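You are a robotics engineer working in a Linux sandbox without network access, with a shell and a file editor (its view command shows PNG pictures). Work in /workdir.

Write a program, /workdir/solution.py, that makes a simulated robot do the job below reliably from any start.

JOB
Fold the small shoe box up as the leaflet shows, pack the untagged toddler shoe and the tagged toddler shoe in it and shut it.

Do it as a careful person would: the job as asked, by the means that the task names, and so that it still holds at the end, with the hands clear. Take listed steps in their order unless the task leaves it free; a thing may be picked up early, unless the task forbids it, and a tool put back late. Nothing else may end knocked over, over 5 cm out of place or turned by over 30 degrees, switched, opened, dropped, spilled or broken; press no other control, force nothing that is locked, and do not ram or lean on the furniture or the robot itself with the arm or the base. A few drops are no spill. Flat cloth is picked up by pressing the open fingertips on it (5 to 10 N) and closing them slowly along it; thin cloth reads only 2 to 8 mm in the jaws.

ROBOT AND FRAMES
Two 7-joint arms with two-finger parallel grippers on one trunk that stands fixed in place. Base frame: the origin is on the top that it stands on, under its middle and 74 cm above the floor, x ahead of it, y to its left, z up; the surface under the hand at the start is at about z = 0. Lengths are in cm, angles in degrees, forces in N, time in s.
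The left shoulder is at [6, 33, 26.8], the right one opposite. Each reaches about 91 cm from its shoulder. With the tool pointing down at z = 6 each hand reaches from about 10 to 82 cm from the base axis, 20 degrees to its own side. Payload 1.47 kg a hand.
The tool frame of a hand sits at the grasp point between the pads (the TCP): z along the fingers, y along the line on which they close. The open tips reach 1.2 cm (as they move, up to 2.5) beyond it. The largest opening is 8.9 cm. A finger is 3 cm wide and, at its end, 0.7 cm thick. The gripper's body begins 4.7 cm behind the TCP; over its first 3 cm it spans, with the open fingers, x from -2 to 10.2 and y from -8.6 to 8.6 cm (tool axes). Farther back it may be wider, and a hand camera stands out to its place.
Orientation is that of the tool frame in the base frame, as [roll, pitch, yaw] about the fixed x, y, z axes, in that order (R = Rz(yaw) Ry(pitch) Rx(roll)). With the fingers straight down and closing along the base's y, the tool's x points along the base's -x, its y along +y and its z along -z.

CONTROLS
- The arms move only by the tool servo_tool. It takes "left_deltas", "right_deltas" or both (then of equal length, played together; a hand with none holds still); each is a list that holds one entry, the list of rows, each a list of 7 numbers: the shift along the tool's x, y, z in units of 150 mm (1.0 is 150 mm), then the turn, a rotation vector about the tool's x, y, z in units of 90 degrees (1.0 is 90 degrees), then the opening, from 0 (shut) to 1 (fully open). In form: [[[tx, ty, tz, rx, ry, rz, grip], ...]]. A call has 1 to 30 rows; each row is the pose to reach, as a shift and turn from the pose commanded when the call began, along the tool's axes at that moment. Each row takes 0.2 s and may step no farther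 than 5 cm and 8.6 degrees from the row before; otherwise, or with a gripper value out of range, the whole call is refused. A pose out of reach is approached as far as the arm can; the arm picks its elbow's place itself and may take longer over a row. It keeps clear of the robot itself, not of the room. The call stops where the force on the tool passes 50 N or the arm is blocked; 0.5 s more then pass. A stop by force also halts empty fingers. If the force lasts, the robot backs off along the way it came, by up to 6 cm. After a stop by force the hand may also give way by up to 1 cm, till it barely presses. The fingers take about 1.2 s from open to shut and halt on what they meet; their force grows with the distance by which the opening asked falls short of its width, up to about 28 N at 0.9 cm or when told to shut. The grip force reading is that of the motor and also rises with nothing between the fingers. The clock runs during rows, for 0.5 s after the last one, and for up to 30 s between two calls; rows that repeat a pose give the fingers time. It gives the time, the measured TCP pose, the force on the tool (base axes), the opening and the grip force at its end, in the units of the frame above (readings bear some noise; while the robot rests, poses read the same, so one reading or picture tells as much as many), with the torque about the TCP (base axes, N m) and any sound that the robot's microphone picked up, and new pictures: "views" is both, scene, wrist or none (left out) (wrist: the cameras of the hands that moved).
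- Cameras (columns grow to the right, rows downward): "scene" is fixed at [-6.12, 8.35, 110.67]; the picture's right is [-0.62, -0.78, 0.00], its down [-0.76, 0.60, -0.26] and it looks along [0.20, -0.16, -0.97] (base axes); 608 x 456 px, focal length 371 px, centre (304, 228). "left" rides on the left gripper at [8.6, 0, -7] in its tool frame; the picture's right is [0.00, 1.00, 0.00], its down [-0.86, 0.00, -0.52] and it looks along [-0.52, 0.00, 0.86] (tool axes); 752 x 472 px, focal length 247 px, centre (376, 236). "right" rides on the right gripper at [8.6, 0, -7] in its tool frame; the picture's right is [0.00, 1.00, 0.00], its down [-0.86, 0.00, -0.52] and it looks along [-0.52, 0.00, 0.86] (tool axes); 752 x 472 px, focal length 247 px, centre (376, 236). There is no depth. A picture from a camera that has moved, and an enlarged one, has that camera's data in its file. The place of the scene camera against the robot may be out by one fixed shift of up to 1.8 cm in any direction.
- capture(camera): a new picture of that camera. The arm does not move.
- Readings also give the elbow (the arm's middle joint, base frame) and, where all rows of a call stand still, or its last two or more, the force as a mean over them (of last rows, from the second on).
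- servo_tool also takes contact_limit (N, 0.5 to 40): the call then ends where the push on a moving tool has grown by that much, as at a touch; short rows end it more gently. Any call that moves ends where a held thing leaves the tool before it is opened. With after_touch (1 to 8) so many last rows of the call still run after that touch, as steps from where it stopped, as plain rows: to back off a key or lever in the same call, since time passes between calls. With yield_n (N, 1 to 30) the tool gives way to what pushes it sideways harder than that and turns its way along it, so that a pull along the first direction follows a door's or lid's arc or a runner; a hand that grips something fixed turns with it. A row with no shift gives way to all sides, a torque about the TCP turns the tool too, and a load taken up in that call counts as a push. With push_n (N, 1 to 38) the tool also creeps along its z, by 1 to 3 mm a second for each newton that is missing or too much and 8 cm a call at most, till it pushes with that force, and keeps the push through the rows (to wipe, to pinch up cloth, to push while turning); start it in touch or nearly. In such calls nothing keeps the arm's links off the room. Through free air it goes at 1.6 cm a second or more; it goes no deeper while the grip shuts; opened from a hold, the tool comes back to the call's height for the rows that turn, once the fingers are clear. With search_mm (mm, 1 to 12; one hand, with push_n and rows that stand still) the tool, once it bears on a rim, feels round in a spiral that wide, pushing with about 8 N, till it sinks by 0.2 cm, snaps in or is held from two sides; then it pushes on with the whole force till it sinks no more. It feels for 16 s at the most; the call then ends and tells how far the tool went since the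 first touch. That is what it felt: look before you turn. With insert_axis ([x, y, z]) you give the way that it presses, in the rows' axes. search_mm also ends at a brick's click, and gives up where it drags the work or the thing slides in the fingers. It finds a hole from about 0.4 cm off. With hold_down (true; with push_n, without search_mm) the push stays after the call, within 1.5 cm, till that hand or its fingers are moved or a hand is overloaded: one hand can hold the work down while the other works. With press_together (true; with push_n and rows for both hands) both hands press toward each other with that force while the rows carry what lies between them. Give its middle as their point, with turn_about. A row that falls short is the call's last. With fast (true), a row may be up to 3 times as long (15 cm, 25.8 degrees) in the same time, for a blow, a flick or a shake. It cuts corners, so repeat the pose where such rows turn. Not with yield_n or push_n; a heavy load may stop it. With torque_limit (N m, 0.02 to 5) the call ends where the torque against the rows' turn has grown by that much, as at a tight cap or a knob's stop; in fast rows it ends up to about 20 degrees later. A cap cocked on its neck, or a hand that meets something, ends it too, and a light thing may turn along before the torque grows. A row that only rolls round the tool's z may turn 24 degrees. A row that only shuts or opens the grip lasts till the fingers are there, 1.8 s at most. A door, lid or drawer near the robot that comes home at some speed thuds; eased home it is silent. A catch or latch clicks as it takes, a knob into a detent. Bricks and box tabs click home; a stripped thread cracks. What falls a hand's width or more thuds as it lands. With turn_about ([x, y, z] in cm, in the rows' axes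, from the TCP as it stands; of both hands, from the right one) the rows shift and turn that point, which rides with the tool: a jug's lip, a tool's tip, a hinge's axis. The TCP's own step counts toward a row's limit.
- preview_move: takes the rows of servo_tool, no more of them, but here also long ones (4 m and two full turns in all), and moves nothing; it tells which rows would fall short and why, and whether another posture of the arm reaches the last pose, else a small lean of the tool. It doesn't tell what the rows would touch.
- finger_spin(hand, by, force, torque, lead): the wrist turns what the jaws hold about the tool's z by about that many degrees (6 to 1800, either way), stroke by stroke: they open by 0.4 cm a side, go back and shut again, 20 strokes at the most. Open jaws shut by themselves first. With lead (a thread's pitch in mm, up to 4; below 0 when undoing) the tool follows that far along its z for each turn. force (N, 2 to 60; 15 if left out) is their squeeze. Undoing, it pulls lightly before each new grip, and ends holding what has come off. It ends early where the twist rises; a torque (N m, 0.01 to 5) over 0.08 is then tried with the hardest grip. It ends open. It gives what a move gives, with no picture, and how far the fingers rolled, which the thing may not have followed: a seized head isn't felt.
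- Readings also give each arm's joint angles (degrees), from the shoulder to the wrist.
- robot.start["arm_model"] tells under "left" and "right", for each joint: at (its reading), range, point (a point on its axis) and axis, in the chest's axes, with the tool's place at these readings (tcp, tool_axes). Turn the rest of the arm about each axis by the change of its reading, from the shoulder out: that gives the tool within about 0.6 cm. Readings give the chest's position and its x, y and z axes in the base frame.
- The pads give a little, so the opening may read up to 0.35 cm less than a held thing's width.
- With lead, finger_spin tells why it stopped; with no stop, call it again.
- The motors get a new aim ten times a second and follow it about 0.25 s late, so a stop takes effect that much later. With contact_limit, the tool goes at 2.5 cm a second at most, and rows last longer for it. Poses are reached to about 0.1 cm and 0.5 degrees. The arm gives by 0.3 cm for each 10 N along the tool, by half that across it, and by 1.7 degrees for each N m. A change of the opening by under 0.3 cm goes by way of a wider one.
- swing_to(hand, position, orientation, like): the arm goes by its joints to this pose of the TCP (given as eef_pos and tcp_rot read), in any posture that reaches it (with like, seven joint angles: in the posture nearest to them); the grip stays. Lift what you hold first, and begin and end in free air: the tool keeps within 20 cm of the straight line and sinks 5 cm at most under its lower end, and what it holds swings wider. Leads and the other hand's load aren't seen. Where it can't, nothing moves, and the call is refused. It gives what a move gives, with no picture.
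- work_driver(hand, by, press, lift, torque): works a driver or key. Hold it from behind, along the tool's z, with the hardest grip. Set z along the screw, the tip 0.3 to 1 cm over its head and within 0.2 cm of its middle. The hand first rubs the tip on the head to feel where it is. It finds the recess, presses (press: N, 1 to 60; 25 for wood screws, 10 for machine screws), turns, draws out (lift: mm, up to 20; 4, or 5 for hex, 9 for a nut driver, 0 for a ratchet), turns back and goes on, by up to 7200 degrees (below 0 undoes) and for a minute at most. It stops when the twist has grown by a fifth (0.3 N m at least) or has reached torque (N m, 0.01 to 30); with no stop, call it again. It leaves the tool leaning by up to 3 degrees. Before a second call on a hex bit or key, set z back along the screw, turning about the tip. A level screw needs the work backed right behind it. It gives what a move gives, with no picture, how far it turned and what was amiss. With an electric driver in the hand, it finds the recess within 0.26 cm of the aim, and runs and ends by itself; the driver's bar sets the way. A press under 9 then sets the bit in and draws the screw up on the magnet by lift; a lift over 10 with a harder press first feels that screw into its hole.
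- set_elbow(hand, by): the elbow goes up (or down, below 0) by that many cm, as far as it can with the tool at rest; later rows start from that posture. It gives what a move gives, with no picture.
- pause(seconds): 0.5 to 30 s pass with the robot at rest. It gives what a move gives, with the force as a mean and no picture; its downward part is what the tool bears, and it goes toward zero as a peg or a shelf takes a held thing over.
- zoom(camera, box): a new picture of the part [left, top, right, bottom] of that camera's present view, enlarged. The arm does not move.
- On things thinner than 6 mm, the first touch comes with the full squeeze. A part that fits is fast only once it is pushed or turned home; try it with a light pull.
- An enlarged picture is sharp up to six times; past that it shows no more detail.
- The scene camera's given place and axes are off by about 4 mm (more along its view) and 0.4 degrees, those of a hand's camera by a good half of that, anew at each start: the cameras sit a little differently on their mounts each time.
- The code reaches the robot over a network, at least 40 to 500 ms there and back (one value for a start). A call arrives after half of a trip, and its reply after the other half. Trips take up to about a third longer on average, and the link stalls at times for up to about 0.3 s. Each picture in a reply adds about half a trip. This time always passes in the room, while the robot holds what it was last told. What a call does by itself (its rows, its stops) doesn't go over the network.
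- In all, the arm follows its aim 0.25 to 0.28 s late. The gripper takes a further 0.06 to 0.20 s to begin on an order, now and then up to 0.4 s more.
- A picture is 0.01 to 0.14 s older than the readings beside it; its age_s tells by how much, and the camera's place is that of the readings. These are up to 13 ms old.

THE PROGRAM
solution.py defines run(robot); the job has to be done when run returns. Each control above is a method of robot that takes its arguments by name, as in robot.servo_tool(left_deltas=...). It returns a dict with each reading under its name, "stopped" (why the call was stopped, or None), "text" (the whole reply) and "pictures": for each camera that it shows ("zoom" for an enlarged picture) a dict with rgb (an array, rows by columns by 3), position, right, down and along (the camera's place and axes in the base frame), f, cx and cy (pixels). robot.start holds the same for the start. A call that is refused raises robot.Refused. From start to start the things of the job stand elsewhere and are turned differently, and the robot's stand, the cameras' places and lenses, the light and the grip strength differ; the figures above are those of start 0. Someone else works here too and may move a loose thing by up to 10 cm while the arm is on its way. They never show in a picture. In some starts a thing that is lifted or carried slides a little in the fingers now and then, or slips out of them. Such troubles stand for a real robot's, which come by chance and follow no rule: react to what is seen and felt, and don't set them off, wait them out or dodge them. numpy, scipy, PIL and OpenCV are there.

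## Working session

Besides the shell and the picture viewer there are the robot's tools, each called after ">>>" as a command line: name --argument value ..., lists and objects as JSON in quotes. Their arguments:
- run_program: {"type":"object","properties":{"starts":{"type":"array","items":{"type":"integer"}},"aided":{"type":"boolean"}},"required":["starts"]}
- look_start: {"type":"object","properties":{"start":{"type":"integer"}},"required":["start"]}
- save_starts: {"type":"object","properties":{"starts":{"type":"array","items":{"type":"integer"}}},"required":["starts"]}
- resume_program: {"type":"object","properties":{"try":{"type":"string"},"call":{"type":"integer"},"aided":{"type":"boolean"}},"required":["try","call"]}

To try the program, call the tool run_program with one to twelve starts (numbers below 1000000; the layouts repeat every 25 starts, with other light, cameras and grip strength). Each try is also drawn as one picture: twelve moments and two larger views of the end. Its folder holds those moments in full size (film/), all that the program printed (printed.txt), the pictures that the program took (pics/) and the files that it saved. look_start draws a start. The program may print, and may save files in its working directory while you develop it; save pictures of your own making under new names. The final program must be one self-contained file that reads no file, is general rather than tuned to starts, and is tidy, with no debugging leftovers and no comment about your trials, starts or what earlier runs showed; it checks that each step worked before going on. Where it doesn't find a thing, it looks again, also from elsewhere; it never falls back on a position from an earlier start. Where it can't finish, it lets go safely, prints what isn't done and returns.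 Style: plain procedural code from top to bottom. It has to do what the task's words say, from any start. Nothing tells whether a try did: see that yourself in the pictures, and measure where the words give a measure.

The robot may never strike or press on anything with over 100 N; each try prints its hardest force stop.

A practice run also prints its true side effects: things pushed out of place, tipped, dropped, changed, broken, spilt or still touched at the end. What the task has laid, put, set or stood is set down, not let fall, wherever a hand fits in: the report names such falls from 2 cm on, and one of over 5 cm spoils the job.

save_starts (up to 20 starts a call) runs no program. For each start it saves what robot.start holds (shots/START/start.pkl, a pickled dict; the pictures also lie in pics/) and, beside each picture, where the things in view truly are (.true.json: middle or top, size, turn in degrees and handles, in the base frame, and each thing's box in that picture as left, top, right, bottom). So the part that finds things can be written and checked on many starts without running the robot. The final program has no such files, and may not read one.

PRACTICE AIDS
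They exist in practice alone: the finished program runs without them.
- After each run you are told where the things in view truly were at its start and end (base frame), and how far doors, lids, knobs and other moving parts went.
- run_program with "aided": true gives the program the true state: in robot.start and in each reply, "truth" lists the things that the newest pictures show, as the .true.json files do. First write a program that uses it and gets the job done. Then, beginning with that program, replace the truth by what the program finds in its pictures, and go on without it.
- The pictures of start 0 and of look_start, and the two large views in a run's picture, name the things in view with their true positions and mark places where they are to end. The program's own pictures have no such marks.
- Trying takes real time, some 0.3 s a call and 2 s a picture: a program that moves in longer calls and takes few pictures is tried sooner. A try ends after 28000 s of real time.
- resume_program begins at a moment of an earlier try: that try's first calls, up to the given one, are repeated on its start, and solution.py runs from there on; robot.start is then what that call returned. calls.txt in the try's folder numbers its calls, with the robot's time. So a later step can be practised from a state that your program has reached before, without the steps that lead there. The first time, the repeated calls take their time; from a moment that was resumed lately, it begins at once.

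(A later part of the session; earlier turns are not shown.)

```bash
cd /workdir && cat src/2_plan.py
```

```text
# ---------------------------------------------------------------- the blank
# Box frame: u across the base, v toward the lid, z up. A place is (x, y, yaw) of that frame.

def mirrored(*half):
    return A(*half, *[(-u, v) for u, v in half[::-1]])


# name: (parent, point on the crease, outward direction, outline when flat)
PANELS = {
    'base': (None, (0, 0), (1, 0), mirrored((8.05, -5.7), (8.05, 5.7))),
    'front': ('base', (0, -5.7), (0, -1), mirrored((0, -11), (.75, -11.3), (1.1, -12.1), (7.85, -12.1), (7.85, -5.7))[:-1]),
    'back': ('base', (0, 5.7), (0, 1), mirrored((7.85, 5.7), (7.85, 12.17))),
    'lid': ('back', (0, 12.17), (0, 1), mirrored((7.25, 12.17), (7.25, 23.27))),
    'tuck': ('lid', (0, 23.27), (0, 1), mirrored((6.85, 23.27), (6.85, 27.4), (6.1, 28.6), (4.9, 29.15))),
}
for s in (1, -1):
    EAR = A((7.8, 5.8), (13.15, 5.8), (13.15, 10.35), (10.7, 11.75), (7.8, 12))
    PANELS['front ear', s] = 'front', (7.8 * s, 0), (s, 0), EAR * (s, -1)
    PANELS['back ear', s] = 'back', (7.8 * s, 0), (s, 0), EAR * (s, 1)
    PANELS['wing', s] = 'lid', (7.25 * s, 0), (s, 0), A((7.25, 12.2), (9.15, 12.85), (11, 14.4), (12.85, 17), (12.85, 20.85), (7.25, 22.85)) * (s, 1)
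    for name, parent, u0, u1, v in (('outer', 'base', 8.05, 14.45, 5.82), ('top', ('outer', s), 14.45, 14.92, 5.6), ('inner', ('top', s), 14.92, 21.3, 5.35)):
        PANELS[name, s] = parent, (u0 * s, 0), (s, 0), A((u0, -v), (u1, -v), (u1, v), (u0, v)) * (s, 1)


def panels(fold):
    """The corners of each panel in the box frame, with the creases at the angles in fold."""
    moved, out = {None: (np.eye(3), .09 * Z)}, {}
    for name, (parent, point, way, outline) in PANELS.items():
        R, t = moved[parent]
        Q, point = rot(A(way[1], -way[0], 0), fold.get(name, 0)), A(*point, 0)
        R, t = moved[name] = R @ Q, t + R @ (point - Q @ point)
        out[name] = outline @ R[:, :2].T + t
    return out


def card_points(*folds):
    pts = []
    for fold in folds:
        for corners in panels(fold).values():
            for a, b in zip(corners, np.roll(corners, 1, 0)):
                pts += [*np.linspace(a, b, int(np.linalg.norm(a - b) / 3) + 2), (a + b) / 4 + corners.mean(0) / 2]
    pts = A(*pts)
    return pts[np.unique(np.round(pts / 1.5), axis=0, return_index=True)[1]]


def placed(places, p, R=None):
    """Box-frame points p (and axes R) at each of the places."""
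    B = rot(Z, places[:, 2])
    P = places[:, None] * (1, 1, 0) + p @ np.swapaxes(B, 1, 2)
    return P if R is None else (P, B[:, None] @ R)


def world(q, place=None):
    place = S['place'] if place is None else place
    B = rot(Z, place[2])
    return place * (1, 1, 0) + B @ q[0], B @ q[1], q[2]


def pose(point, R, g=0, on=None):
    """The pose that puts a point of the tool (the middle between the tips by default) at this point."""
    return A(*point) - R @ (tip(g) * Z if on is None else on), R, g


def raised(q, dz=9):
    return q[0] + dz * Z, q[1], q[2]


# ---------------------------------------------------------------- room for the arms

SHOULDER = {'left': A(6, 33, 26.8), 'right': A(6, -33, 26.8)}
# Spheres (x, y, z, radius in the tool frame) round the fingers, gripper, camera and wrist
BALLS = A((0, 0, .5, 1.8), (0, 3.2, -3.6, 2), (0, -3.2, -3.6, 2), (.4, 2.3, -7.5, 3.3), (.4, -2.3, -7.5, 3.3),
          (0, 1.3, -12.5, 4), (0, -1.3, -12.5, 4), (-4.3, 0, -10.2, 2.3), (9.2, 0, -8.3, 2.4), (5.8, 0, -11, 1.3),
          (0, 0, -18.5, 4.2), (0, 0, -24.7, 4.8))
RADII = np.r_[BALLS[:, 3], 5.5, 6, 6, 6.5, 8, 6.5]      # then four on the forearm, the elbow and the upper arm
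WRIST, ELBOW = 12, 16
CORNER = A(-40, -90, 0)
GRID = np.stack(np.meshgrid(np.arange(130), np.arange(190), indexing='ij'), -1) + CORNER[:2]


def distances(mask):
    outside, inside = (cv2.distanceTransform(m.astype(np.uint8), cv2.DIST_L2, 5) for m in (~mask, mask))
    return outside - inside - .5 + mask


def disc(x, y, r):
    return norm(GRID - (x, y))[..., 0] - r


def field(things, out=np.float32(99)):
    """Distance to the nearest of the things (footprint distances, height) on a 1 cm grid."""
    for d, top in things:
        d, up = np.float32(d[..., None]), np.arange(70, dtype=np.float32) - np.float32(top)
        out = np.minimum(out, np.where(up > 0, np.hypot(np.maximum(d, 0), up), d))
    return out


def footprint(shoe):
    d = (GRID - shoe['place'][:2]) @ rot(Z, shoe['place'][2])[:2, :2]
    return np.hypot(np.maximum(np.abs(d[..., 0]) - 3.7, 0), d[..., 1]) - 2.3


def set_room(wanted=None):
    """What the arms and the card have to keep off. On the way to a wanted shoe, the box counts too."""
    things = [(footprint(shoe), 5.5) for shoe in S['shoes'] if shoe is not wanted and not in_box(shoe)]
    if wanted and S['fold'].get('front') and not in_box(wanted):
        for corners in panels(S['fold']).values():
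            mask = np.zeros(GRID.shape[:2], np.uint8)
            cv2.fillPoly(mask, [np.int32(placed(S['place'][None], corners)[0] - CORNER + .5)[:, 1::-1]], 1)
            things += [(distances(mask > 0), corners[:, 2].max())] * bool(corners[:, 2].max() > 1)
    S['loose'] = field(things + [(S['wall'] - GRID[..., 1], 200)], S['fixed'])
    S['room'] = field([(disc(0, 0, 3), 200), (disc(0, 0, 5.5), 10), (disc(6, 0, 4), 9)], S['loose'])


def from_box(shoe):
    """A shoe's place in the box frame."""
    d = shoe['place'] - S['place']
    return A(*d[:2] @ rot(Z, S['place'][2])[:2, :2], wrap(d[2]))


def lane_place(v):
    return A(*placed(S['place'][None], v * Y[None])[0, 0, :2], S['place'][2])


def in_box(shoe):
    return 'lane' in shoe or (S['fold'].get(('outer', -1), 0) > 70 and (np.abs(from_box(shoe)[:2]) < 5).all())


def gap(P, name='room'):
    i = np.clip(P - CORNER + .5, 0, (129, 189, 69)).astype(int)
    return S[name][i[..., 0], i[..., 1], i[..., 2]]


def base_gap(P, h, r=6.8, top=30):
    return np.hypot(norm(P[..., :2] - SHOULDER[h][:2])[..., 0], np.maximum(P[..., 2] - top, 0)) - r


def card_room(places, pts):
    """Flat card slides under the robot's feet; raised card has to keep off them."""
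    high = placed(places, pts[pts[:, 2] > .6])
    return np.minimum(gap(placed(places, pts), 'loose').min(1), np.min([gap(high), *[base_gap(high, h) for h in HANDS]], 0).min(1, initial=99))


def arm_balls(h, P, R, g, elbow, wrist):
    b = BALLS[:, :3].copy()
    b[:3] += g * A((0, 0, -1), (0, 3.6, -2.2), (0, -3.6, -2.2))
    links = [wrist + (elbow - wrist) * t for t in (0, .25, .5, .75, 1)] + [(elbow + SHOULDER[h]) / 2]
    return np.concatenate([P[..., None, :] + b @ np.swapaxes(R, -1, -2), np.stack(links, -2)], -2)


def free_room(h, balls):
    near = balls[..., :14, :]
    shoulder = norm(near - SHOULDER[other(h)] - 4 * Z)[..., 0] - 14.5
    bases = (np.min([base_gap(near, h, 5.5), base_gap(near, other(h)), shoulder], 0) - RADII[:14]).min(-1)
    return np.minimum(np.minimum((gap(balls) - RADII).min(-1), bases), (S['wall'] - 12.5 - balls[..., ELBOW, 1]) * 2)


def apart(a, b):
    d = norm(a[..., 1:, None, :] - b[..., None, 1:, :])[..., 0] - RADII[1:, None] - RADII[1:]
    return d.min((-1, -2))


def reach(h, P, R, g, swivel):
    """Margin, wrist roll and body spheres of an arm at tool poses, its elbow swung out by swivel."""
    z = R[..., 2]
    flange = P - 24.68 * z - SHOULDER[h]
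    m = square(flange * (1, 1, 0), z)
    for _ in range(4):
        wrist = flange - 7.6 * m
        D, a = norm(wrist), unit(wrist)
        n = square(Z, a)
        n = n * cos(swivel) + np.cross(a, n) * sin(swivel)
        upper = np.arccos(np.clip((D * D - 346.5) / (59.54 * D), -1, 1))
        fore = np.arccos(np.clip((D * D + 346.5) / (70.22 * D), -1, 1)) + .2225
        f = a * np.cos(fore) - n * np.sin(fore)
        f = f - dot(f, z) * z
        m = square(f * np.sign(dot(f, m)) + .15 * m, z)
    balls = arm_balls(h, P, R, g, SHOULDER[h] + 29.77 * (a * np.cos(upper) + n * np.sin(upper)), SHOULDER[h] + wrist)
    roll = np.arctan2(dot(m, R[..., 1]), dot(m, R[..., 0]))[..., 0]
    return np.minimum(np.minimum(D - 14.5, 63 - D)[..., 0], free_room(h, balls)), roll, balls


def path_room(h, P, R, g, swivel):
    """The same over paths (the last axis but the coordinates), on which the wrist cannot flip."""
    m, roll, balls = reach(h, P, R, g, swivel)
    roll = np.degrees(np.abs(np.unwrap(roll))).max(-1)
    return np.minimum(np.minimum(m.min(-1), (170 - roll) / 5), 3) - abs(swivel) / 40, balls


def ways(h, places, options):
    """For each option (what, key poses) and swivel: margins and body spheres at the places."""
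    out = []
    for option in options[h] if isinstance(options, dict) else options:
        keys = option[1]
        P, R = placed(places, A(*[q[0] for q in keys]), A(*[q[1] for q in keys]))
        out += [(*path_room(h, P, R, max(q[2] for q in keys), swivel), (h, *option, swivel)) for swivel in (0, -30, 30)]
    return out


def judge(step, places):
    """The best margin of a step (card, options of the working hand, of the holding hand) at each
    place, and the ways of the two hands that give it."""
    card, work, aid = step
    limit = card_room(places, card) + 1.5
    best, how = np.full(len(places), -99.), np.empty(len(places), object)
    ok = np.flatnonzero(limit > 0)
    for h in HANDS:
        helpers = ways(other(h), places[ok], aid)
        for m, balls, way in ways(h, places[ok], work):
            for m2, balls2, way2 in helpers or [(m, None, None)]:
                both = np.minimum(np.minimum(m, m2), limit[ok])
                k = np.flatnonzero(both > np.maximum(best[ok], -2))
                both = both[k]
                if aid:
                    both = np.minimum(both, apart(balls[k], balls2[k, -1:]).min(1))
                up = both > best[ok[k]]
                best[ok[k[up]]] = both[up]
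                how[ok[k[up]]] = dict(work=way, aid=way2)
    return best, how


# ---------------------------------------------------------------- moving the arms through the room

def forward(h, q):
    """Tool pose, and points on and directions of the joint axes, at joint angles q."""
    m = S['model'][h]
    R, t, points, axes = np.broadcast_to(np.eye(3), (*q.shape[:-1], 3, 3)), 26.8 * Z, [], []
    for k in range(7):
        p, Q = A(*m['point'][k]), rot(m['axis'][k], q[..., k] - m['at'][k])
        points.append(R @ p + t)
        axes.append(R @ A(*m['axis'][k]))
        t, R = t + (R @ (p - Q @ p)[..., None])[..., 0], R @ Q
    return R @ A(*m['tcp']) + t, R @ A(*m['tool_axes']).T, A(*points), A(*axes)


def posture(h, p, R, swivel):
    balls = reach(h, p, R, 0, swivel)[2]
    wrist = balls[WRIST] - SHOULDER[h]
    low, high = A(*S['model'][h]['range']).T
    found = []
    for roll in (-110, 110):
        q = A(-np.sign(SHOULDER[h][1]) * np.degrees(np.arctan2(wrist[1], wrist[0])), 0, 0, 120, 0, 60, roll)
        for weight in [1] * 25 + [1e-3] * 10:
            P, Q, points, axes = forward(h, q)
            e = np.r_[(p - P) / 30, Rot.from_matrix(R @ Q.T).as_rotvec(), weight * (balls[ELBOW] - points[3]) / 30]
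            J = np.vstack([np.cross(axes, P - points).T / 30, axes.T,
                           weight * np.cross(axes, points[3] - points).T / 30 * (np.arange(7) < 3)])
            d = np.linalg.solve(J.T @ J + 1e-3 * np.eye(7), J.T @ e)
            q = np.clip(q + np.degrees(d) * min(1, .4 / (np.abs(d).max() + 1e-9)), low + 1, high - 1)
        found.append((np.linalg.norm(e[:6]) * 100 + (abs(q[2]) + abs(q[4])) / 90, tuple(q)))
    return A(*min(found)[1])


def body(h, q):
    P, R, points, _ = forward(h, q)
    return arm_balls(h, P, R, S[h][2], points[3], points[5])


def posture_room(h, q):
    """Clearances of an arm from the room, the card, the table and the other arm, and of the shoe it holds."""
    b = body(h, q)
    card = placed(S['place'][None], card_points(S['fold']))[0]
    card = card[card[:, 2] > 1]
    near = norm(b[:, :WRIST, None] - card)[..., 0].min(-1, initial=99)
    load = np.min([gap(b[:, 0]), b[:, 0, 2], near[:, 0]], 0) - (8.5 if S['load'] == h else 0)
    return np.stack([free_room(h, b), (near - RADII[:WRIST]).min(-1), (b[..., 2] - RADII).min(-1) - 2,
                     apart(b, body(other(h), joints(other(h)))), load], -1)


def transfer(h, goal, swivel=0):
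    """Take a hand by its joints to a pose in free air, round whatever is in the way, keeping a load low."""
    if abs(goal[2] - S[h][2]) > .01:
        grip(h, goal[2], 0)
    q0, q1 = joints(h), posture(h, goal[0], goal[1], swivel)
    low, high = A(*S['model'][h]['range']).T
    m0, m1 = posture_room(h, A(q0, q1)) - .3
    t = np.linspace(0, 1, 9)[:, None]
    part = np.r_[t, t + 1, t + 2] / 3
    enough = np.minimum(2.2, np.minimum(m0 + 5 * part ** 2, m1 + 5 * (1 - part) ** 2))
    best = np.inf, None, 0
    for spread in (0, 10, 10, 20, 20, 30, 30, 40, 40):
        via = np.linspace(q0, q1, 4) + RANDOM.normal(0, spread, (40 if spread else 1, 4, 7)) * A(0, 1, 1, 0)[:, None]
        via[:, 1:3] = np.clip(via[:, 1:3], np.maximum(low + 3, (-180, -70, -180, 30, -100, 0, -180)), high - 8)
        q = (via[:, :3, None] * (1 - t) + via[:, 1:, None] * t).reshape(-1, 7)
        room = posture_room(h, q).reshape(len(via), *enough.shape)
        lack = np.maximum(enough - room, 0).max((1, 2))
        height = forward(h, q)[0][:, 2].reshape(len(via), -1).max(1) if S['load'] == h else 0
        cost = lack + 1e-4 * np.abs(np.diff(via, axis=1)).sum((1, 2)) + height / 50
        k = np.argmin(cost)
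        if cost[k] < best[0]:
            best = cost[k], via[k, 1:] if spread or np.abs(q1 - q0).max() > 90 else [q1], (np.minimum(enough, 0) - room[k]).max()
        if not lack[k] and (S['load'] != h or not spread):
            break
    if best[2] > 1 or m1[0] < -2.5:
        raise Again('no free way for the %s arm' % h)
    for q in best[1]:
        p, R = forward(h, q)[:2]
        try:
            stopped = call('swing_to', hand=h, position=p.tolist(), like=q.tolist(),
                           orientation=Rot.from_matrix(R).as_euler('xyz', degrees=True).tolist())['stopped']
        except S['robot'].Refused:
            stopped = not go(h, *zip(*forward(h, np.linspace(joints(h), q, 8))[:2]), v=3, hold=1, feel=True)
        S[h] = *measured(h), goal[2]
        if stopped or (S['load'] == h and width(h) < 1.5):
            raise Again('the %s arm met something or lost its load' % h)


def way_balls(way, places=None):
    h, _, keys, swivel = way
    P, R = placed(S['place'][None] if places is None else places, A(*[q[0] for q in keys]), A(*[q[1] for q in keys]))
    return reach(h, P, R, max(q[2] for q in keys), swivel)[2].reshape(-1, len(RADII), 3)


def park(h, balls):
    """Take an idle arm out of the way of the other one, whose body will pass through these spheres."""
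    now = body(h, joints(h))
    if apart(now, balls).min() > 6:
        return
    spots = [(SHOULDER[h] * (1, 1, 0) + r * out + z * Z, frame(-Z, out)) for z in (38, 50) for r in (24, 34)
             for a in range(-100, 101, 25) for out in [A(cos(a), sin(a), 0)]]
    m, _, there = reach(h, A(*[q[0] for q in spots]), A(*[q[1] for q in spots]), 1, 0)
    score = np.minimum(np.minimum(m, 3), apart(there[:, None], balls).min(1) / 3) + np.minimum(m, 0) * 5 - norm(there - now).mean((1, 2)) / 100
    transfer(h, (*spots[np.argmax(score)], S[h][2]))
```

```bash
cd /workdir && cat src/3_see.py
```

```text
# ---------------------------------------------------------------- pictures

def blur(image, sigma=1):
    return cv2.GaussianBlur(image.astype(np.float32), (0, 0), sigma)


def opened(mask, size):
    return cv2.morphologyEx(mask.astype(np.uint8), cv2.MORPH_OPEN, np.ones((size, size), np.uint8)) > 0


def blobs(mask, least):
    _, index, stats, _ = cv2.connectedComponentsWithStats(mask.astype(np.uint8), connectivity=4)
    return [index == k for k in np.argsort(-stats[:, 4]) if k and stats[k, 4] >= least]


def labelled(name, picture):
    """A picture's camera and its maps of card, table, shoe and tag, told apart by hue."""
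    red, green, blue = np.log(blur(picture['rgb'][:415 if name in HANDS else None], .7) + 8).transpose(2, 0, 1)
    a, b = red - green, green - blue
    wood = (a > .03) & (a < .35) & (b > .15) & (b < .7) & (red > 4)
    a0, b0 = (np.median(a[wood]), np.median(b[wood])) if wood.mean() > .02 else (.15, .3)
    warm = (b > b0 * .45) & (a > a0 - .13) & (red > 3.2) & ((a > a0 - .03) | (b < b0 + .15))
    card = warm & (a > a0 + .24)
    maps = dict(card=card, table=warm & ~card, shade=red, blue=(a + b < a0 + b0 - .65) & (blue > 3.2))
    return dict({k: blur(m) for k, m in maps.items()}, name=name, eye=A(*picture['position']), f=picture['f'],
                axes=A(picture['right'], picture['down'], picture['along']), centre=A(picture['cx'], picture['cy']) - .5)


def snap(name):
    return labelled(name, call('capture', camera=name)['pictures'][name])


def project(view, P, mounts=None):
    """Pixels of points, and the pixels per cm there. The mounts are the hand cameras' shifts and turns."""
    d = (P - view['eye']) @ view['axes'].T
    if view['name'] in HANDS:
        mount = (S['mounts'] if mounts is None else mounts).reshape(2, 6)[HANDS.index(view['name'])]
        d = d + mount[:3] + np.cross(np.radians(mount[3:]), d)
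    scale = view['f'] / np.maximum(d[..., 2:], 1)
    return d[..., :2] * scale + view['centre'], scale


def read(image, pixels):
    i = np.rint(pixels).astype(int)
    k = np.clip(i, 0, np.subtract(image.shape[::-1], 1))
    return image[k[..., 1], k[..., 0]] * (i == k).all(-1)


def outline_samples():
    """Weights that turn the panels' corners into points along their edges and into the edges' directions."""
    corners = np.eye(sum(len(p[3]) for p in PANELS.values()))
    points, along, owner, first = [], [], [], 0
    for k, (*_, outline) in enumerate(PANELS.values()):
        for i in range(len(outline)):
            j = (i + 1) % len(outline)
            length = np.linalg.norm(outline[j] - outline[i])
            n, way = int(length / .7) + 1, corners[first + j] - corners[first + i]
            points += [corners[first + i] + way * (m + .5) / n for m in range(n)]
            along += [way / length] * n
            owner += [k + 1] * n
        first += len(outline)
    return A(*points), A(*along), np.array(owner)


EDGES, ALONG, OWNER = outline_samples()


def corners_at(place, fold):
    return placed(place[None], np.concatenate([*panels(fold).values()]))[0]


def painted(view, corners, mounts=None):
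    """Which panel each pixel would show (0 for none)."""
    P = EDGES @ corners
    pixels = project(view, P, mounts)[0]
    image = np.zeros(view['card'].shape, np.uint8)
    middles = {k: P[OWNER == k].mean(0) for k in range(1, len(PANELS) + 1)}
    for k in sorted(middles, key=lambda k: (middles[k][2] > .5, -np.linalg.norm(middles[k] - view['eye']))):
        cv2.fillPoly(image, [np.int32(pixels[OWNER == k] * 16)], k, shift=4)
    return image


def matches(view, corners, mounts, span):
    """Seek the card's edges within span cm of the model's. Gives the samples found, their normals and their
    offsets in pixels, and how many samples of the silhouette the picture contradicts."""
    P, image = EDGES @ corners, painted(view, corners, mounts)
    pixels, scale = project(view, P, mounts)
    normal = unit(project(view, P + .1 * ALONG @ corners, mounts)[0] - pixels)[:, ::-1] * (1, -1)
    normal[read(image, pixels + 2 * normal) == OWNER] *= -1
    beyond = read(image, pixels + 3 * normal)
    k = np.flatnonzero((read(image, pixels - 2 * normal) == OWNER) & (beyond != OWNER) & ((beyond == 0) | (P[:, 2] > 1)))
    step = np.maximum(span * scale[k] / 12, .5)
    line = pixels[k, None] + (step * np.arange(-15, 16))[..., None] * normal[k, None]
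    card, table, shade = (cv2.remap(view[m], np.float32(line), None, cv2.INTER_LINEAR) if len(k) else line[..., 0] for m in ('card', 'table', 'shade'))
    rim = beyond[k, None] == 0
    inner = card[:, 4:-2] * np.tanh(3 * np.abs(shade[:, 4:-2] - shade[:, 2:-4]))
    score = card[:, 2:-4] * np.where(rim, table[:, 4:-2], inner) * np.where(rim, card[:, :-6] * table[:, 6:], 1)
    best = np.argmax(score * (1 - np.linspace(-.6, .6, 25) ** 2), 1)
    found = score[np.arange(len(k)), best] > .35
    wrong = rim[:, 0] & ((table[:, 3] > .7) | (card[:, -4] > .7))
    return k[found], normal[k[found]], ((best - 12) * step[:, 0])[found], rim[found, 0], wrong.sum()


def fit(views, place, fold, spans=(2, 1.5, 1, .7, .5, .5), calibrate=False):
    """Adjust the box's place, its bent creases and perhaps the cameras' mounts to the edges in the views."""
    names = [k for k in fold if fold[k]]
    x = start = np.r_[place, [fold[k] for k in names], S['mounts']]
    n = 3 + len(names)
    prior = np.diag(np.r_[.5, .5, .05, [.04] * len(names), [1e6] * 12])
    if calibrate:
        prior[n:, n:] = S['mounts known']

    def corners_of(x):
        return corners_at(x[:3], dict(zip(names, x[3:n])))
    for span in spans:
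        trials = [x, *(x + .01 * np.eye(len(x))[:None if calibrate else n])]
        corners = [corners_of(t) for t in trials[:n + 1]]
        corners += corners[:1] * (len(trials) - n - 1)
        known, pull, right, wrong = prior.copy(), prior @ (start - x), 0, 0
        for view in views:
            k, normal, offset, rim, bad = matches(view, corners[0], x[n:], span)
            moved = A(*[dot(project(view, EDGES[k] @ c, t[n:])[0], normal)[:, 0] for c, t in zip(corners, trials)])
            J = np.pad((moved[1:] - moved[0]).T / .01, ((0, 0), (0, len(x) + 1 - len(trials))))
            scale = project(view, EDGES[k] @ corners[0], x[n:])[1][:, 0]
            weight = np.where(rim, 1, .4) / (2 + (.2 * scale) ** 2) / (1 + (offset / (1 + .3 * span * scale)) ** 2) ** 2
            known, pull = known + J.T * weight @ J, pull + J.T * weight @ offset
            right, wrong = right + rim.sum(), wrong + bad
        x = x + np.linalg.solve(known, pull)
    spread = np.linalg.inv(known)
    return dict(place=x[:3], fold=dict(zip(names, x[3:n])), mounts=x[n:], known=np.linalg.inv(spread[n:, n:]), right=right, wrong=wrong,
                doubt=np.sqrt(np.diag(spread)[:3] @ (1, 1, .04)))


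def misfit(views, place, fold):
    """How badly evenly shaded panels at this place and fold would paint the views."""
    corners, cost = corners_at(place, fold), 0
    for view in views:
        index, card, table, shade = (m[::2, ::2].ravel() for m in (painted(view, corners), view['card'], view['table'], view['shade']))
        level = np.bincount(index, card * shade) / (np.bincount(index, card) + 1e-6)
        cost += np.where(index > 0, table + card * np.minimum(np.abs(shade - level[index]), .6), card).sum()
    return cost


def seen(views, P, *names):
    """For each of the named maps, the number of views in which each of the points falls on it."""
    pixels = [project(view, P)[0] for view in views]
    return [sum(read(view[name], at) for view, at in zip(views, pixels)) for name in names]


def find_box(views, fold):
    """The best fit of the box anywhere on the table."""
    card, table = seen(views, np.dstack([GRID, GRID[..., 0] * 0]), 'card', 'table')
    found = blobs(opened((card > table + .5) & (S['room'][..., 0] > -3), 4), 100)
    if not found:
        return None
    pts = card_points(fold)
    trials = np.stack(np.meshgrid(*[np.arange(-10, 11, 2.)] * 2, np.arange(-180, 180, 10.)), -1).reshape(-1, 3)
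    trials[:, :2] += GRID[found[0]].mean(0) - placed(trials * Z, pts.mean(0)[None])[:, 0, :2]
    card, table = seen(views, placed(trials, pts[::2]), 'card', 'table')
    score, fits = (card - 2 * table).sum(1), []
    for _ in range(4):
        best = trials[np.argmax(score)]
        fits.append(fit(views, best, fold, (3, 2, 1.5, 1, .7, .5)))
        score[np.abs(wrap(trials[:, 2] - best[2])) < 25] = -np.inf
    return max(fits, key=lambda f: f['right'] - f['wrong'])


HALF_SHOE = A((-5.7, .4, 1), (-4.9, 1.6, .3), (-2.5, 2.3, .3), (4, 1.9, .1), (5.5, .9, .3), (5.4, 1, 1.4), (4, 1.9, 1.4), (-2.5, 2.3, 1.4),
              (-5.1, 1, 2.2), (1.8, 1.1, 5), (4.2, 1.4, 4.6), (5.3, .4, 4.8))
COLLAR = [9, 10, 11, 21, 22, 23]


def shoe_points(place, roll=0):
    """The hull of a shoe that stands (or lies on its side, by roll), its heel toward the place's first axis."""
    P = np.r_[HALF_SHOE, HALF_SHOE * (1, -1, 1)] @ rot(X, roll).T
    return placed(place[None], P - (0, P[:, 1].min() + P[:, 1].max(), 0) * Y / 2 - P[:, 2].min() * Z)[0]


def inside(view, P, image):
    """The sum of an image over the outline of a convex body, in square cm."""
    pixels, scale = project(view, P)
    low, high = np.clip([pixels.min(0), pixels.max(0) + 2], 0, image.shape[::-1]).astype(int)
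    if (high <= low).any() or scale.max() > 60:
        return 0.
    mask = np.zeros((high - low)[::-1], np.uint8)
    cv2.fillConvexPoly(mask, cv2.convexHull(np.int32((pixels - low) * 16)), 1, shift=4)
    return (image[low[1]:high[1], low[0]:high[0]] * mask).sum() / scale.mean() ** 2


def fit_shoe(views, xy):
    """The shoe near xy, or None: blue within its outline and not round it, orange at its collar."""
    def blue(P):
        return sum(inside(v, P, v['blue']) for v in views)
    views = [v for v in views if inside(v, shoe_points(A(*xy, 0)), v['blue']) > 2]
    collars = [v['card'] * ~opened(v['card'] > .5, int(1.5 * project(v, A(*xy, 4))[1][0]) | 1) for v in views]
    gains = [.3 + .7 * v['blue'] - 1.3 * (v['table'] + v['card']) + c for v, c in zip(views, collars)]

    def loss(place, roll):
        P = shoe_points(place, roll)
        return -sum(inside(v, P, g) + inside(v, P[COLLAR], c) for v, g, c in zip(views, gains, collars)) * (.9 if roll else 1)

    def refined(place, roll):
        simplex = place + np.r_[[0 * Z], np.diag((1.2, 1.2, 10))]
        best = minimize(loss, place, (roll,), 'Nelder-Mead', options=dict(initial_simplex=simplex, xatol=.1, fatol=.1, maxfev=80))
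        return best.fun, tuple(best.x), roll
    if not views:
        return None
    place = A(*refined(min((A(*xy, yaw) for yaw in range(0, 360, 20)), key=lambda p: loss(p, 0)), 0)[1])
    starts = sorted(((place + (0, 0, yaw), roll) for yaw in (0, 180) for roll in (95, -95)), key=lambda s: loss(*s))
    _, place, roll = min(refined(*s) for s in [(place, 0), (place + 180 * Z, 0), starts[0]])
    P = shoe_points(A(*place), roll)
    toe = P[[8, 20]].mean(0) * .7 + P[[9, 21]].mean(0) * .3
    within, wider = blue(P), blue(P * 1.5 - P.mean(0) / 2)
    crowded = any('lane' in shoe for shoe in S['shoes']) and norm(xy - S['place'][:2]) < 9
    if within > 3.5 * len(views) and wider < (1.8 if crowded else 1.15) * within:
        return dict(place=A(*place), roll=roll, tag=np.median([seen([v], toe, 'shade') for v in views]))


def find_shoes(views, where):
    """The shoes that show among the cells where."""
    blue, table = seen(views, np.dstack([GRID, np.full(where.shape, 2.5)]), 'blue', 'table')
    score, shoes = (blur(blue - table / 4, 1.5) - blur(blue, 6)) * where, []
    while score.max() > .08 and len(shoes) < 2:
        xy = GRID[score == score.max()][0]
        shoe = fit_shoe(views, xy)
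        if shoe and all(norm(shoe['place'][:2] - s['place'][:2]) > 3.5 for s in shoes):
            shoes.append(shoe)
            score[footprint(shoe) < 2] = 0
        score[disc(*xy, 5) < 0] = 0
    return shoes


def map_room(views):
    """Find the walls at the table's edges, the shoes, and what else stands on the table."""
    for view in views:
        view['floor'] = np.float32(sum(blobs(opened(view['card'] + view['table'] > .8, 7), 15000), 0 * view['card']))
    floor, blue = seen(views, np.dstack([GRID, 0 * GRID[..., 0]]), 'floor', 'blue')
    x, y = GRID.transpose(2, 0, 1)
    free = (floor > 0) & (x > 8)
    wide = opened(free, 7)
    far, S['wall'] = x[wide].max(), y[wide].max() + 1
    S['table'] = (x > 2) & (x < far) & (y < S['wall']) & (y > y[wide].min())
    shoes = find_shoes(views, S['table'])
    solid = ~free & (x > 18) & (y < S['wall'] - 1) & (x < far - 1)
    for shoe in shoes:
        solid &= footprint(shoe) > 3
    solid = np.maximum.accumulate(sum(blobs(solid, 60), 0 * x) > 0)
    tall = np.maximum.accumulate(opened(solid & (cv2.dilate(blue, np.ones((5, 5))) < .5) & (x < far - 6), 4))
    S['fixed'] = field([(distances(solid), 16), (distances(tall), 27), (far - 1 - x, 200)])
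    S['shoes'] = sorted(shoes, key=lambda shoe: shoe['tag'])
    set_room()


# ---------------------------------------------------------------- looking

def view_of(xy, height, earlier):
    """A picture from above a spot, taken from where the earlier ones were not."""
    aside = np.r_[np.zeros((24, 2)), RANDOM.normal(0, 9, (200, 2))]
    P = np.c_[xy + aside, height + RANDOM.uniform(0, 1, len(aside)) * norm(aside)[:, 0]]
    R = rot(Z, np.arange(len(P)) * 15.) @ frame(-Z, X)
    best = -np.inf, None, None, None
    for h in HANDS:
        m, roll, balls = reach(h, P, R, 1, 0)
        score = 3 * np.minimum(m, 2.5) - norm(aside)[:, 0] / 4 - norm(balls - body(h, joints(h))).mean((1, 2)) / 20 - 9 * (np.abs(roll) > 2.8)
        for view in earlier:
            score -= np.maximum(4 - norm(P + R @ (8.6, 0, -7) - view['eye'])[:, 0] / 4, 0)
        k = np.argmax(score)
        if score[k] > best[0]:
            best = score[k], h, (P[k], R[k], 1), balls[k]
    _, h, goal, balls = best
    sight = balls.copy()
    sight[:WRIST, 2] -= height - 10
    park(other(h), A(balls, sight))
    transfer(h, goal)
    return snap(h)


def trusted(f):
    return f and f['wrong'] < .3 * f['right'] and f['doubt'] < .35


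def look(expected=None, views=None):
    """Find the box's place and creases. The creases that are expected to have moved are sought at all angles."""
    views = views or [snap(h) for h in HANDS]
    before = {**dict.fromkeys(expected or (), 0), **S['fold']}
    after = {**before, **(expected or {})}
    for attempt in range(5):
        found = []
        for fold in (after, before)[:1 + bool(expected)]:
            f = fit(views, S['place'], fold)
            f = f if trusted(f) or not attempt else find_box(views, fold) or f
            found.append((misfit(views, f['place'], {**fold, **f['fold']}), f['place'], {**fold, **f['fold']}))
        _, place, fold = min(found, key=lambda f: f[0])
        for name in expected or ():
            fold[name] = min([fold[name], *np.arange(-30 * (name == 'lid'), 136, 7.5)],
                             key=lambda a: misfit(views, place, {**fold, name: a}) + 3 * abs(a - fold[name]))
        unsure = expected and attempt < 2 and abs(misfit(views, place, before) - misfit(views, place, after)) < 150
        f = fit(views, place, fold, calibrate=not fold.get('back'))
        if trusted(f) and not unsure:
            S.update(place=f['place'], fold={**fold, **f['fold']})
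            if not fold.get('back'):
                S.update({'mounts': f['mounts'], 'mounts known': f['known']})
            return
        middle = placed(S['place'][None], card_points(after).mean(0)[None])[0, 0, :2]
        views = views[-1:] + [view_of(middle if attempt < 3 else A(28, 8), 32 + 3 * attempt, views)]
    raise Stuck('the box cannot be made out')


def look_at_shoe(shoe, views):
    """Find a shoe in these views, or else from above where it was, or else anywhere on the table."""
    others = [lane_place(s['lane']) if 'lane' in s else s['place'] for s in S['shoes'] if s is not shoe]
    for xy, height, radius in [(None, 0, 14), (shoe['place'][:2], 24, 25), (shoe['place'][:2], 38, 200)] + [(A(25, y), 40, 200) for y in (10, -30, 40)]:
        views = views if xy is None else [view_of(xy, height, views)]
        for found in find_shoes(views, S['table'] & (disc(*shoe['place'][:2], radius) < 0)) if views else ():
            if all(norm(found['place'][:2] - place[:2]) > 3 for place in others):
                shoe.update(place=found['place'], roll=found['roll'])
                return set_room()
    raise Stuck('a shoe cannot be found')


def survey():
    """Look over the table from high up, until the blank and both shoes are found."""
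    S['wall'] = max(49, S['left'][0][1] + 8)
    S['fixed'] = field([(32 - GRID[..., 0], 27), (58 - GRID[..., 0], 200)])
    set_room()
    for h in HANDS:
        lift(h, max(38 - S[h][0][2], 0))
    views = []
    for k, (h, x, y, way) in enumerate((('left', 32, 30, X), ('right', 26, -10, -X), ('right', 33, -14, X), ('right', 30, -40, X), ('left', 33, 12, X),
                                        ('right', 30, 5, -X), ('left', 30, 40, -Y), ('right', 24, -35, Y), ('left', 40, 5, Y))):
        goal = A(x, y, 40), frame(-Z, way), 1
        m, _, balls = reach(h, *goal, 0)
        if m > 0:
            with suppress(Again):
                park(other(h), balls[None])
                transfer(h, goal)
            views.append(snap(h))
        if k > 3:
            map_room(views)
            box = find_box(views, {})
            if trusted(box) and len(S['shoes']) == 2:
                S['place'] = box['place']
                return look(views=views)
    raise Stuck('the blank or a shoe cannot be found')
```

```bash
cd /workdir && cat src/4_steps.py
```

```text
# ---------------------------------------------------------------- hand poses in the box frame

def lowest(R):
    """The lowest corner of the shut fingertips."""
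    return A(-1.5 * np.sign(round(R[2, 0], 3)), -.7 * np.sign(round(R[2, 1], 3)), TIP)


def press_options(away, *spots):
    """Shut fingertips holding the card down at spots (u, v, lean of the hand away from the work)."""
    d, out = A(*away, 0), []
    for u, v, lean in spots:
        for x in (d, np.cross(Z, d), -np.cross(Z, d)):
            R = frame(-Z * cos(lean) - d * sin(lean), x)
            q = pose((u, v, 0), R, 0, lowest(R))
            out.append((q, [raised(q), q]))
    return out


def edge_options(crease, way, length):
    """The narrow side of the upright fingers against a flap's edge, r from its crease and z high."""
    out = []
    for roll in (1, -1):
        def at(r, z, R=frame(-Z, roll * A(*way, 0)), on=A(-1.5 * roll, 0, TIP)):
            return pose(A(*crease, z) + A(*way, 0) * r, R, 0, on)
        out.append((at, [at(length + .8, 10), at(length + .8, 0), at(-4.3, .8), at(0, 10)]))
    return out


def ear_pose(s, a, R, z=1.6):
    r = np.interp(a, (40, 90, 110, 150), (4.3, 3, 3, 3.8))
    n = A(s * sin(a), -cos(a), 0)
    return pose(A(7.8 * s, -5.65, z) + r * A(s * cos(a), sin(a), 0) + n * (.1 + abs(n[0]) + 1.5 * abs(n[1])), R)


def ear_options(s):
    out = []
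    for R in [frame((-s * sin(12), 0, -cos(12)), x) for x in (Y, -Y)]:
        start = pose((11.8 * s, -12.2, 1.6), R)
        out.append((R, [raised(start), start, ear_pose(s, 90, R), ear_pose(s, 180, R)]))
    return out


def front_holds(s, short=0):
    """Jaws on the half of the front wall away from side s, keeping it so far short of upright."""
    R = rot(X, short) @ frame((s * sin(20), 0, -cos(20)), -s * X)
    q = pose((-3.2 * s, -7.3, 3.1), R, .85)
    return [(pose((-3.2 * s, -5.65 - 2.2 * sin(short), 2.2), R), [raised(q, 6), q])]


def flap_pose(s, R, a, g=0):
    return pose((s * (8 + 6.7 * cos(a)), -1.5, 3 + 6.7 * sin(a) + a / 400), R, g)


def flap_options(s):
    return [(flap_pose(s, R, 0), [raised(q, 6), q, flap_pose(s, R, 78), raised(flap_pose(s, R, 45), 8)])
            for R in [frame(-Z, -Y), frame(-Z, Y)][:1 + (s > 0)] for q in [raised(flap_pose(s, R, 0, .7), .8)]]


def prop_pose(s, a, R, clear=0):
    """The fingertips on the upper edge of a back ear, with the back wall raised by a."""
    return pose(A(7.75 * s, 5.7, .09) + rot(X, a) @ A(1.5 * clear * s, 5.7 + clear, 2), R, 0, A(1.5, 0, TIP))


def prop_options(s):
    return [(R, [raised(prop_pose(s, 0, R, 1.5), 7), *[prop_pose(s, a, R) for a in (0, 45, 90, 112)]])
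            for out, front in ((8, 0), (0, 15)) for R in [frame((-s * sin(out), sin(front), -1), -Y)]]


def jaw_pose(s, u, z, gap, lean=0):
    """Jaws across a side wall and leaning to the front, the low corner of the inner fingertip at u, z."""
    R = frame((-s * sin(lean), sin(26), -cos(26)), -Y)
    return pose((s * u, .5, z), R, gap / OPEN, A(1.5, s * (gap / 2 + .35), tip(gap / OPEN)))


ROLL = ((18.5, 14, 8.8, 10), (18.5, 6, 8.8, 10), (15, 5.2, 8.8, 10), (13, 6.5, 8.8, 10), (10.6, 7.7, 8.8, 13), (8.5, 8, 8.8, 18), (7.2, 7.6, 8.8, 22),
        (6.6, 7.3, 3.8, 22), (4.5, 6.7, 3.8, 22), (4.5, 5, 3.6, 12), (4.8, 3, 3.2, 4), (5.1, 1.6, 3, 0))


def roll_options(s):
    return [(s, [jaw_pose(s, *ROLL[k]) for k in (0, 1, 6, 11)])]


def first_roll_options(s):
    q, keys = front_handle(4 * s, s)
    return [(q, keys + roll_options(s)[0][1])]


def front_handle(u, s):
    """Jaws over the front wall; they close from beside it, since it may lean out."""
    R = frame(-Z, s * X)
    q = pose((u, -7.3, 3.3), R, 1)
    return pose((u, -5.7, 3.3), R), [raised(q, 6), q]


def wing_handles(s):
    return [(pose((7.25 * s, 18.3 - lean / 25, 1.3), R), [raised(q, 7), q]) for lean in (20, -20) for x in (Y, -Y)
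            for R in [frame((0, -sin(lean), -cos(lean)), x)] for q in [pose((7.1 * s, 18.3 - lean / 25, 1.3), R, .35)]]


def side_handles(s, leans=(15, 25)):
    """Jaws over a finished side wall."""
    return [(pose((7.75 * s, -2, 3), R), [raised(q, 6), q]) for lean in leans
            for R in [frame((0, sin(lean), -cos(lean)), -Y)] for q in [pose((7.75 * s, -2, 3), R, .45)]]


def shoe_grips(shoe, leans=(0,)):
    """Jaws across the heel half of a shoe, in a frame whose first axis runs from its toe to its heel."""
    return [(q, [(*raised(q, 12)[:2], g), (*q[:2], g)]) for lean in leans for x in (X, -X) for g in [.62 if in_box(shoe) else .8]
            for q in [pose((2.5, 0, 1.8 if shoe['roll'] else 3.1), frame((-sin(lean), 0, -cos(lean)), x), .38)]]


def packing_pose(q, heel, v, z, roll):
    """The hand that holds a shoe by the grip q over the floor of the box, rolled away from the lid."""
    B = rot(X, roll) @ rot(Z, 90 - 90 * heel)
    return A(0, v, .2 + z + 2 * sin(roll)) + B @ q[0], B @ q[1], 0


def packing_options(q, rear):
    path = (((-8, 16, 8), (-3, 9, 10), (-.5, 2.5, 12), (2.9, .8, 15), (3, 0, 15)) if rear else
            ((-8, 16, 8), (-3, 9, 10), (-2, 5.5, 5), (-2, .8, 2), (-2, 0, 2)))
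    return [((heel, path[-1][0], keys), [(*k[:2], .5) for k in keys[::2]])
            for heel in (1, -1) for keys in [[packing_pose(q, heel, *k) for k in path]]]


def lid_point(a, along, down=0):
    """A point fixed to the lid, which stands at a from the table behind the box."""
    return A(0, 6.2, 6.5) + rot(X, a) @ A(0, along, down)


def comb_pose(point, lean, x, edge):
    """Half open jaws leaning back by lean, with the rear (edge 1) or the front edge of their tips at a point."""
    return pose(point, frame((0, -sin(lean), -cos(lean)), x * Y), .5, A(1.5 * edge * x, 0, tip(.5)))


def lid_pose(x, a, lean=15, r=5.5, clear=0):
    return comb_pose(lid_point(a, r, -.1 - clear), lean, x, -1)


def lid_options():
    return [(x, [raised(q, 9), q, lid_pose(x, 110), lid_pose(x, 156)]) for x in (1, -1) for q in [comb_pose(A(0, 13.5, 11), 15, x, -1)]]


def guide_pose(x, v, z):
    return comb_pose(A(0, v, z), -25, x, 1)


def guide_options():
    return [(x, [guide_pose(x, *k) for k in ((-9, 14), (-9.5, 5.3), (-6.3, 14), (-4.4, 8.2))]) for x in (1, -1)]


def wing_pose(s, R, u):
    return pose(lid_point(S['fold']['back'] + S['fold']['lid'], 6.6, 4) + s * u * X, R, 0, A(1.5 * np.sign(R[2, 0]), 0, TIP))


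def wing_options(s):
    return [(R, [raised(wing_pose(s, R, 12), 5), wing_pose(s, R, 11), wing_pose(s, R, 5.5)])
            for x in (X, -X) for R in [frame((-s * sin(35), 0, -cos(35)), x)]]


FLAT_HANDLES = [(q, [raised(q), q]) for spot in ((0, 17), (0, 9), (11, 0), (-11, 0), (0, -8.5), (0, 25)) for x in (X, Y, -X, -Y)
                for q in [pose((*spot, .17), frame(-Z, x))]]
FRONT_HANDLES = [front_handle(u, s) for u in (-4, 0, 4) for s in (1, -1)]
RIM_HANDLES = [(pose((u, -5.7, 5), R), [raised(q, 8), q]) for u in (-3.5, 3.5) for x in (X, -X)
               for R in [frame((0, sin(10), -cos(10)), x)] for q in [pose((u, -6.1, 5), R, .26)]]


# ---------------------------------------------------------------- basic moves

def approach(way):
    """Bring a hand over its work, and see from there whether the box is still in its place."""
    h, what, keys, swivel = way
    for _ in range(2):
        transfer(h, world(keys[0]), swivel)
        go(h, world(keys[0]), hold=1, sync=True)
        place, views = S['place'], [snap(h)]
        f = fit(views, place, S['fold'])
        if trusted(f) and norm((f['place'] - place) * (1, 1, .2)) < 1.5:
            S['place'] = f['place']
        elif f['wrong'] > max(25, .6 * f['right']) and S[other(h)][0][2] > 9:
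            look(views=views + [snap(other(h))])
            if norm((S['place'] - place) * (1, 1, .2)) > 1.5:
                raise Again('the box has been moved')
            if norm(S[h][0] - world(keys[0])[0]) > 3:
                park(other(h), way_balls(way))
                continue
        break
    return h, what


def let_go():
    """Open the jaws a little where they hold card, and draw the hands back from the table."""
    S['load'] = None
    for h in HANDS:
        S[h] = *measured(h), S[h][2]
        if S[h][0][2] < 15:
            if width(h) > .12 and S[h][2] < .05:
                go(h, (None, None, (width(h) + 2) / OPEN), hold=2, feel=True)
            go(h, (S[h][0] - 9 * S[h][1][:, 2],), v=1.5, hold=1, sync=True, feel=True)


def bear_down(h, push=None):
    push = push or (12 if width(h) > .1 else 20)
    for _ in range(4):
        missing = push - force(h)[2]
        if missing > 3:
            go(h, (S[h][0] - missing / 30 * Z,), v=.25, hold=2)


def pinch(way):
    h, q = approach(way)
    go(h, world(way[2][1]), v=2, hold=1)
    go(h, world((q[0] + (way[2][1][0] - q[0]) / 4, q[1], .2)), v=.2, hold=1)
    go(h, world(q), hold=3)
    if not .08 < width(h) < 1.3:
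        raise Again('the jaws missed the card')
    return h, q


def press(way):
    if way[2][0][2]:
        h, q = pinch(way)
    else:
        h, q = approach(way)
        go(h, world(raised(q, .8)), hold=1, sync=True)
        go(h, world(q), v=.25, hold=2)
    bear_down(h)


def unpress(h):
    if width(h) > .12:
        S[h] = *measured(h), 0
        grip(h, .3)
    lift(h, 3)
    lift(h, 7)


def catch_edge(way, outward, length):
    """Set the finger against a flat flap's edge. Gives the radius at which it bears firmly enough to lift it."""
    h, local = approach(way)

    def at(r, z):
        return world(local(r, z))
    go(h, at(length + .8, .6), hold=1, sync=True)
    go(h, at(length + .6, .2), v=.2, hold=1, sync=True)
    for r in length - .5 - .35 * np.arange(4):
        for low in (-.06, 0, .04):
            if go(h, at(r + .9, low + .04), at(r + .5, low), at(r, low), at(r, .45), v=.15, hold=3, feel=True):
                break
            go(h, at(r + 1.1, .2), v=.3, hold=1, sync=True)
            bear_down(other(h))
        push = force(h) @ rot(Z, S['place'][2]) @ A(*outward, 0)
        if push > 2.5:
            break
        go(h, at(r + .9, .4), at(r + .6, 0), v=.4)
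    return h, at, r + (push - 5.5) / (15 if push < 5.5 else 30)


def fold_over(how, outward, length, top, r=4.3):
    """Fold a flat flap right over, so that it springs back to about upright."""
    press(how['aid'])
    h, at, edge = catch_edge(how['work'], outward, length)

    def arc(r, a):
        return at(r * cos(a), r * sin(a))
    bear_down(other(h))
    go(h, *[arc(edge + a / 250, a) for a in range(10, 46, 5)], v=.25, hold=2)
    for _ in range(3):
        go(h, at(length + .8, .75 * length), at(length + .8, .3), at(length + .4, .15), v=1.5, hold=1)
        go(h, at(length - .4, .15), at(.92 * length - .45, .17 * length), at(.86 * length - .3, .3 * length), v=.25, hold=1)
        if norm(force(h)) < 12:
            break
        go(h, arc(.89 * length, 33), arc(.88 * length, 50), v=.25, hold=2)
    go(h, at(.73 * length, .44 * length), *[arc(r, a) for a in np.linspace(50, top, 12)], v=.8, hold=16)
    go(h, arc(r, top - 20), arc(r + .3, 110), arc(r + 1.5, top - 90), at(2 + (top < 150) * 3, 9), v=1.5, hold=1, sync=True)
    unpress(other(h))


def sweep_ear(how, s, top=172):
    pinch(how['aid'])
    h, R = approach(how['work'])
    go(h, world(how['work'][2][1]), v=2, hold=1, sync=True)
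    go(h, *[world(ear_pose(s, a, R)) for a in range(-20, 91, 10)], v=.8, hold=1)
    go(h, *[world(ear_pose(s, a, R)) for a in np.linspace(100, top, 8)], v=.8, hold=6)
    go(h, *[world(ear_pose(s, a, R)) for a in (150, 130, 110, 90, 70)], world(raised(ear_pose(s, 70, R))), v=1.5, hold=1, sync=True)
    unpress(other(h))


def raise_flap(how, s):
    """Take a side flap by its upright inner wall and swing the outer wall up; it springs back to half open."""
    pinch(how['aid'])
    h, q = pinch(how['work'])
    go(h, *[world(flap_pose(s, q[1], a)) for a in range(0, 79, 6)], v=.5, hold=8)
    go(h, *[world(flap_pose(s, q[1], a)) for a in (65, 55, 45)], v=.8, hold=1)
    grip(h, .6)
    lift(h, 8)
    unpress(other(h))


def raise_back(how, s):
    """Stand the back wall up by its ear on side s, and hold the box down there."""
    b, q = pinch(how['work'])
    h, R = approach(how['aid'])
    angles = np.linspace(max(S['fold'].get('back', 0) - 5, 0), 90, 10)
    start = prop_pose(s, angles[0], R)
    go(h, world(raised(prop_pose(s, angles[0], R, 1.5), 7)), world(prop_pose(s, angles[0], R, 1.5)), v=1.5, hold=1)
    go(h, world((start[0] + 1.2 * rot(X, angles[0]) @ Y, R, 0)), world(start), v=.4, hold=1)
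    go(h, *[world(prop_pose(s, a, R)) for a in angles[1:]], v=.4, hold=2)
    for _ in range(4):
        go(h, (S[h][0] - .7 * rot(Z, S['place'][2]) @ Y,), v=.25, hold=2)
        bear_down(h, 16)
    grip(b, .35)
    lift(b, 7)
    S['fold'].update(back=90, lid=-17)


def roll_wall(how, s):
    """Roll the inner wall over the ears, close the jaws on it and press the tabs home with the palm."""
    if s > 0:
        raise_back(how, -s)
    else:
        press(how['aid'])
    h, clicks = how['work'][0], S['clicks']
    approach((h, s, roll_options(s)[0][1], how['work'][3]))

    def at(*k):
        return world(jaw_pose(s, *k))
    go(h, at(*ROLL[1]), v=2, hold=1)
    go(h, *[at(*k) for k in ROLL[2:7]], v=.6, hold=1)
    go(h, *[at(*k) for k in ROLL[7:9]], v=.4, hold=2)
    go(h, *[at(*k) for k in ROLL[9:]], v=.5, hold=1)
    go(h, at(7.25, 1.3, .5), v=.2, hold=4)
    for z in np.arange(.5, -1, -.3):
        go(h, at(7.25, z, .5), v=.15, hold=2)
        if force(h)[2] > (20 if S['clicks'] > clicks + 1 else 30):
            break
    go(h, at(7.25, 1.1, .5), at(6.4, 1.5, 2.2), v=.3, hold=2)
    go(h, (S[h][0] - 8 * S[h][1][:, 2],), v=2, hold=1)
    unpress(other(h))


def push_wing(how, s):
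    h, R = approach(how['work'])
    go(h, world(wing_pose(s, R, 11)), v=2, hold=1)
    go(h, world(wing_pose(s, R, 5.3)), v=.6, hold=3)
    go(h, world(wing_pose(s, R, 11)), world(how['work'][2][0]), v=1.5, hold=1)


def shut_lid(how):
    """One hand drives the lid. The other first keeps the box from sliding, then guides the tuck flap in."""
    g, y = approach(how['aid'])
    go(g, world(guide_pose(y, -8, 5.3)), v=2)
    go(g, world(guide_pose(y, -6.1, 5.3)), v=.4, hold=1)
    h, x = approach(how['work'])
    go(h, world(how['work'][2][1]), v=2, hold=1)
    go(h, *[world(lid_pose(x, a)) for a in range(70, 101, 10)], v=.6, hold=5)
    go(h, *[world(lid_pose(x, a)) for a in range(110, 131, 10)], v=.4, hold=5)
    go(g, *[world(guide_pose(y, *k)) for k in ((-10, 5.3), (-12, 11), (-11, 15.5))], v=1.5)
    go(h, world(lid_pose(x, 143)), v=.3, hold=5)
    go(g, world(guide_pose(y, -6.8, 14.5)), v=1.5)
    go(g, *[world(guide_pose(y, *k)) for k in ((-6.4, 11.3), (-5.3, 9.9), (-4.2, 9.2))], v=.4, hold=5)
    go(h, world(lid_pose(x, 148)), v=.2, hold=2)
    go(g, world(guide_pose(y, -4.4, 8.4)), v=.3, hold=2)
    go(h, world(lid_pose(x, 157)), v=.2, hold=2)
    go(g, world(guide_pose(y, -7, 8.6)), v=.5)
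    go(g, world(guide_pose(y, -14, 14)), v=2, hold=1)
    for a in (165, 172, 177, 180, 183, 186):
        go(h, world(lid_pose(x, a, 0, 7)), v=.3, w=4, hold=3)
        if force(h)[2] > 7:
            break
    go(h, (S[h][0] + 3 * Z,), v=.4)
    lift(h, 7)
```

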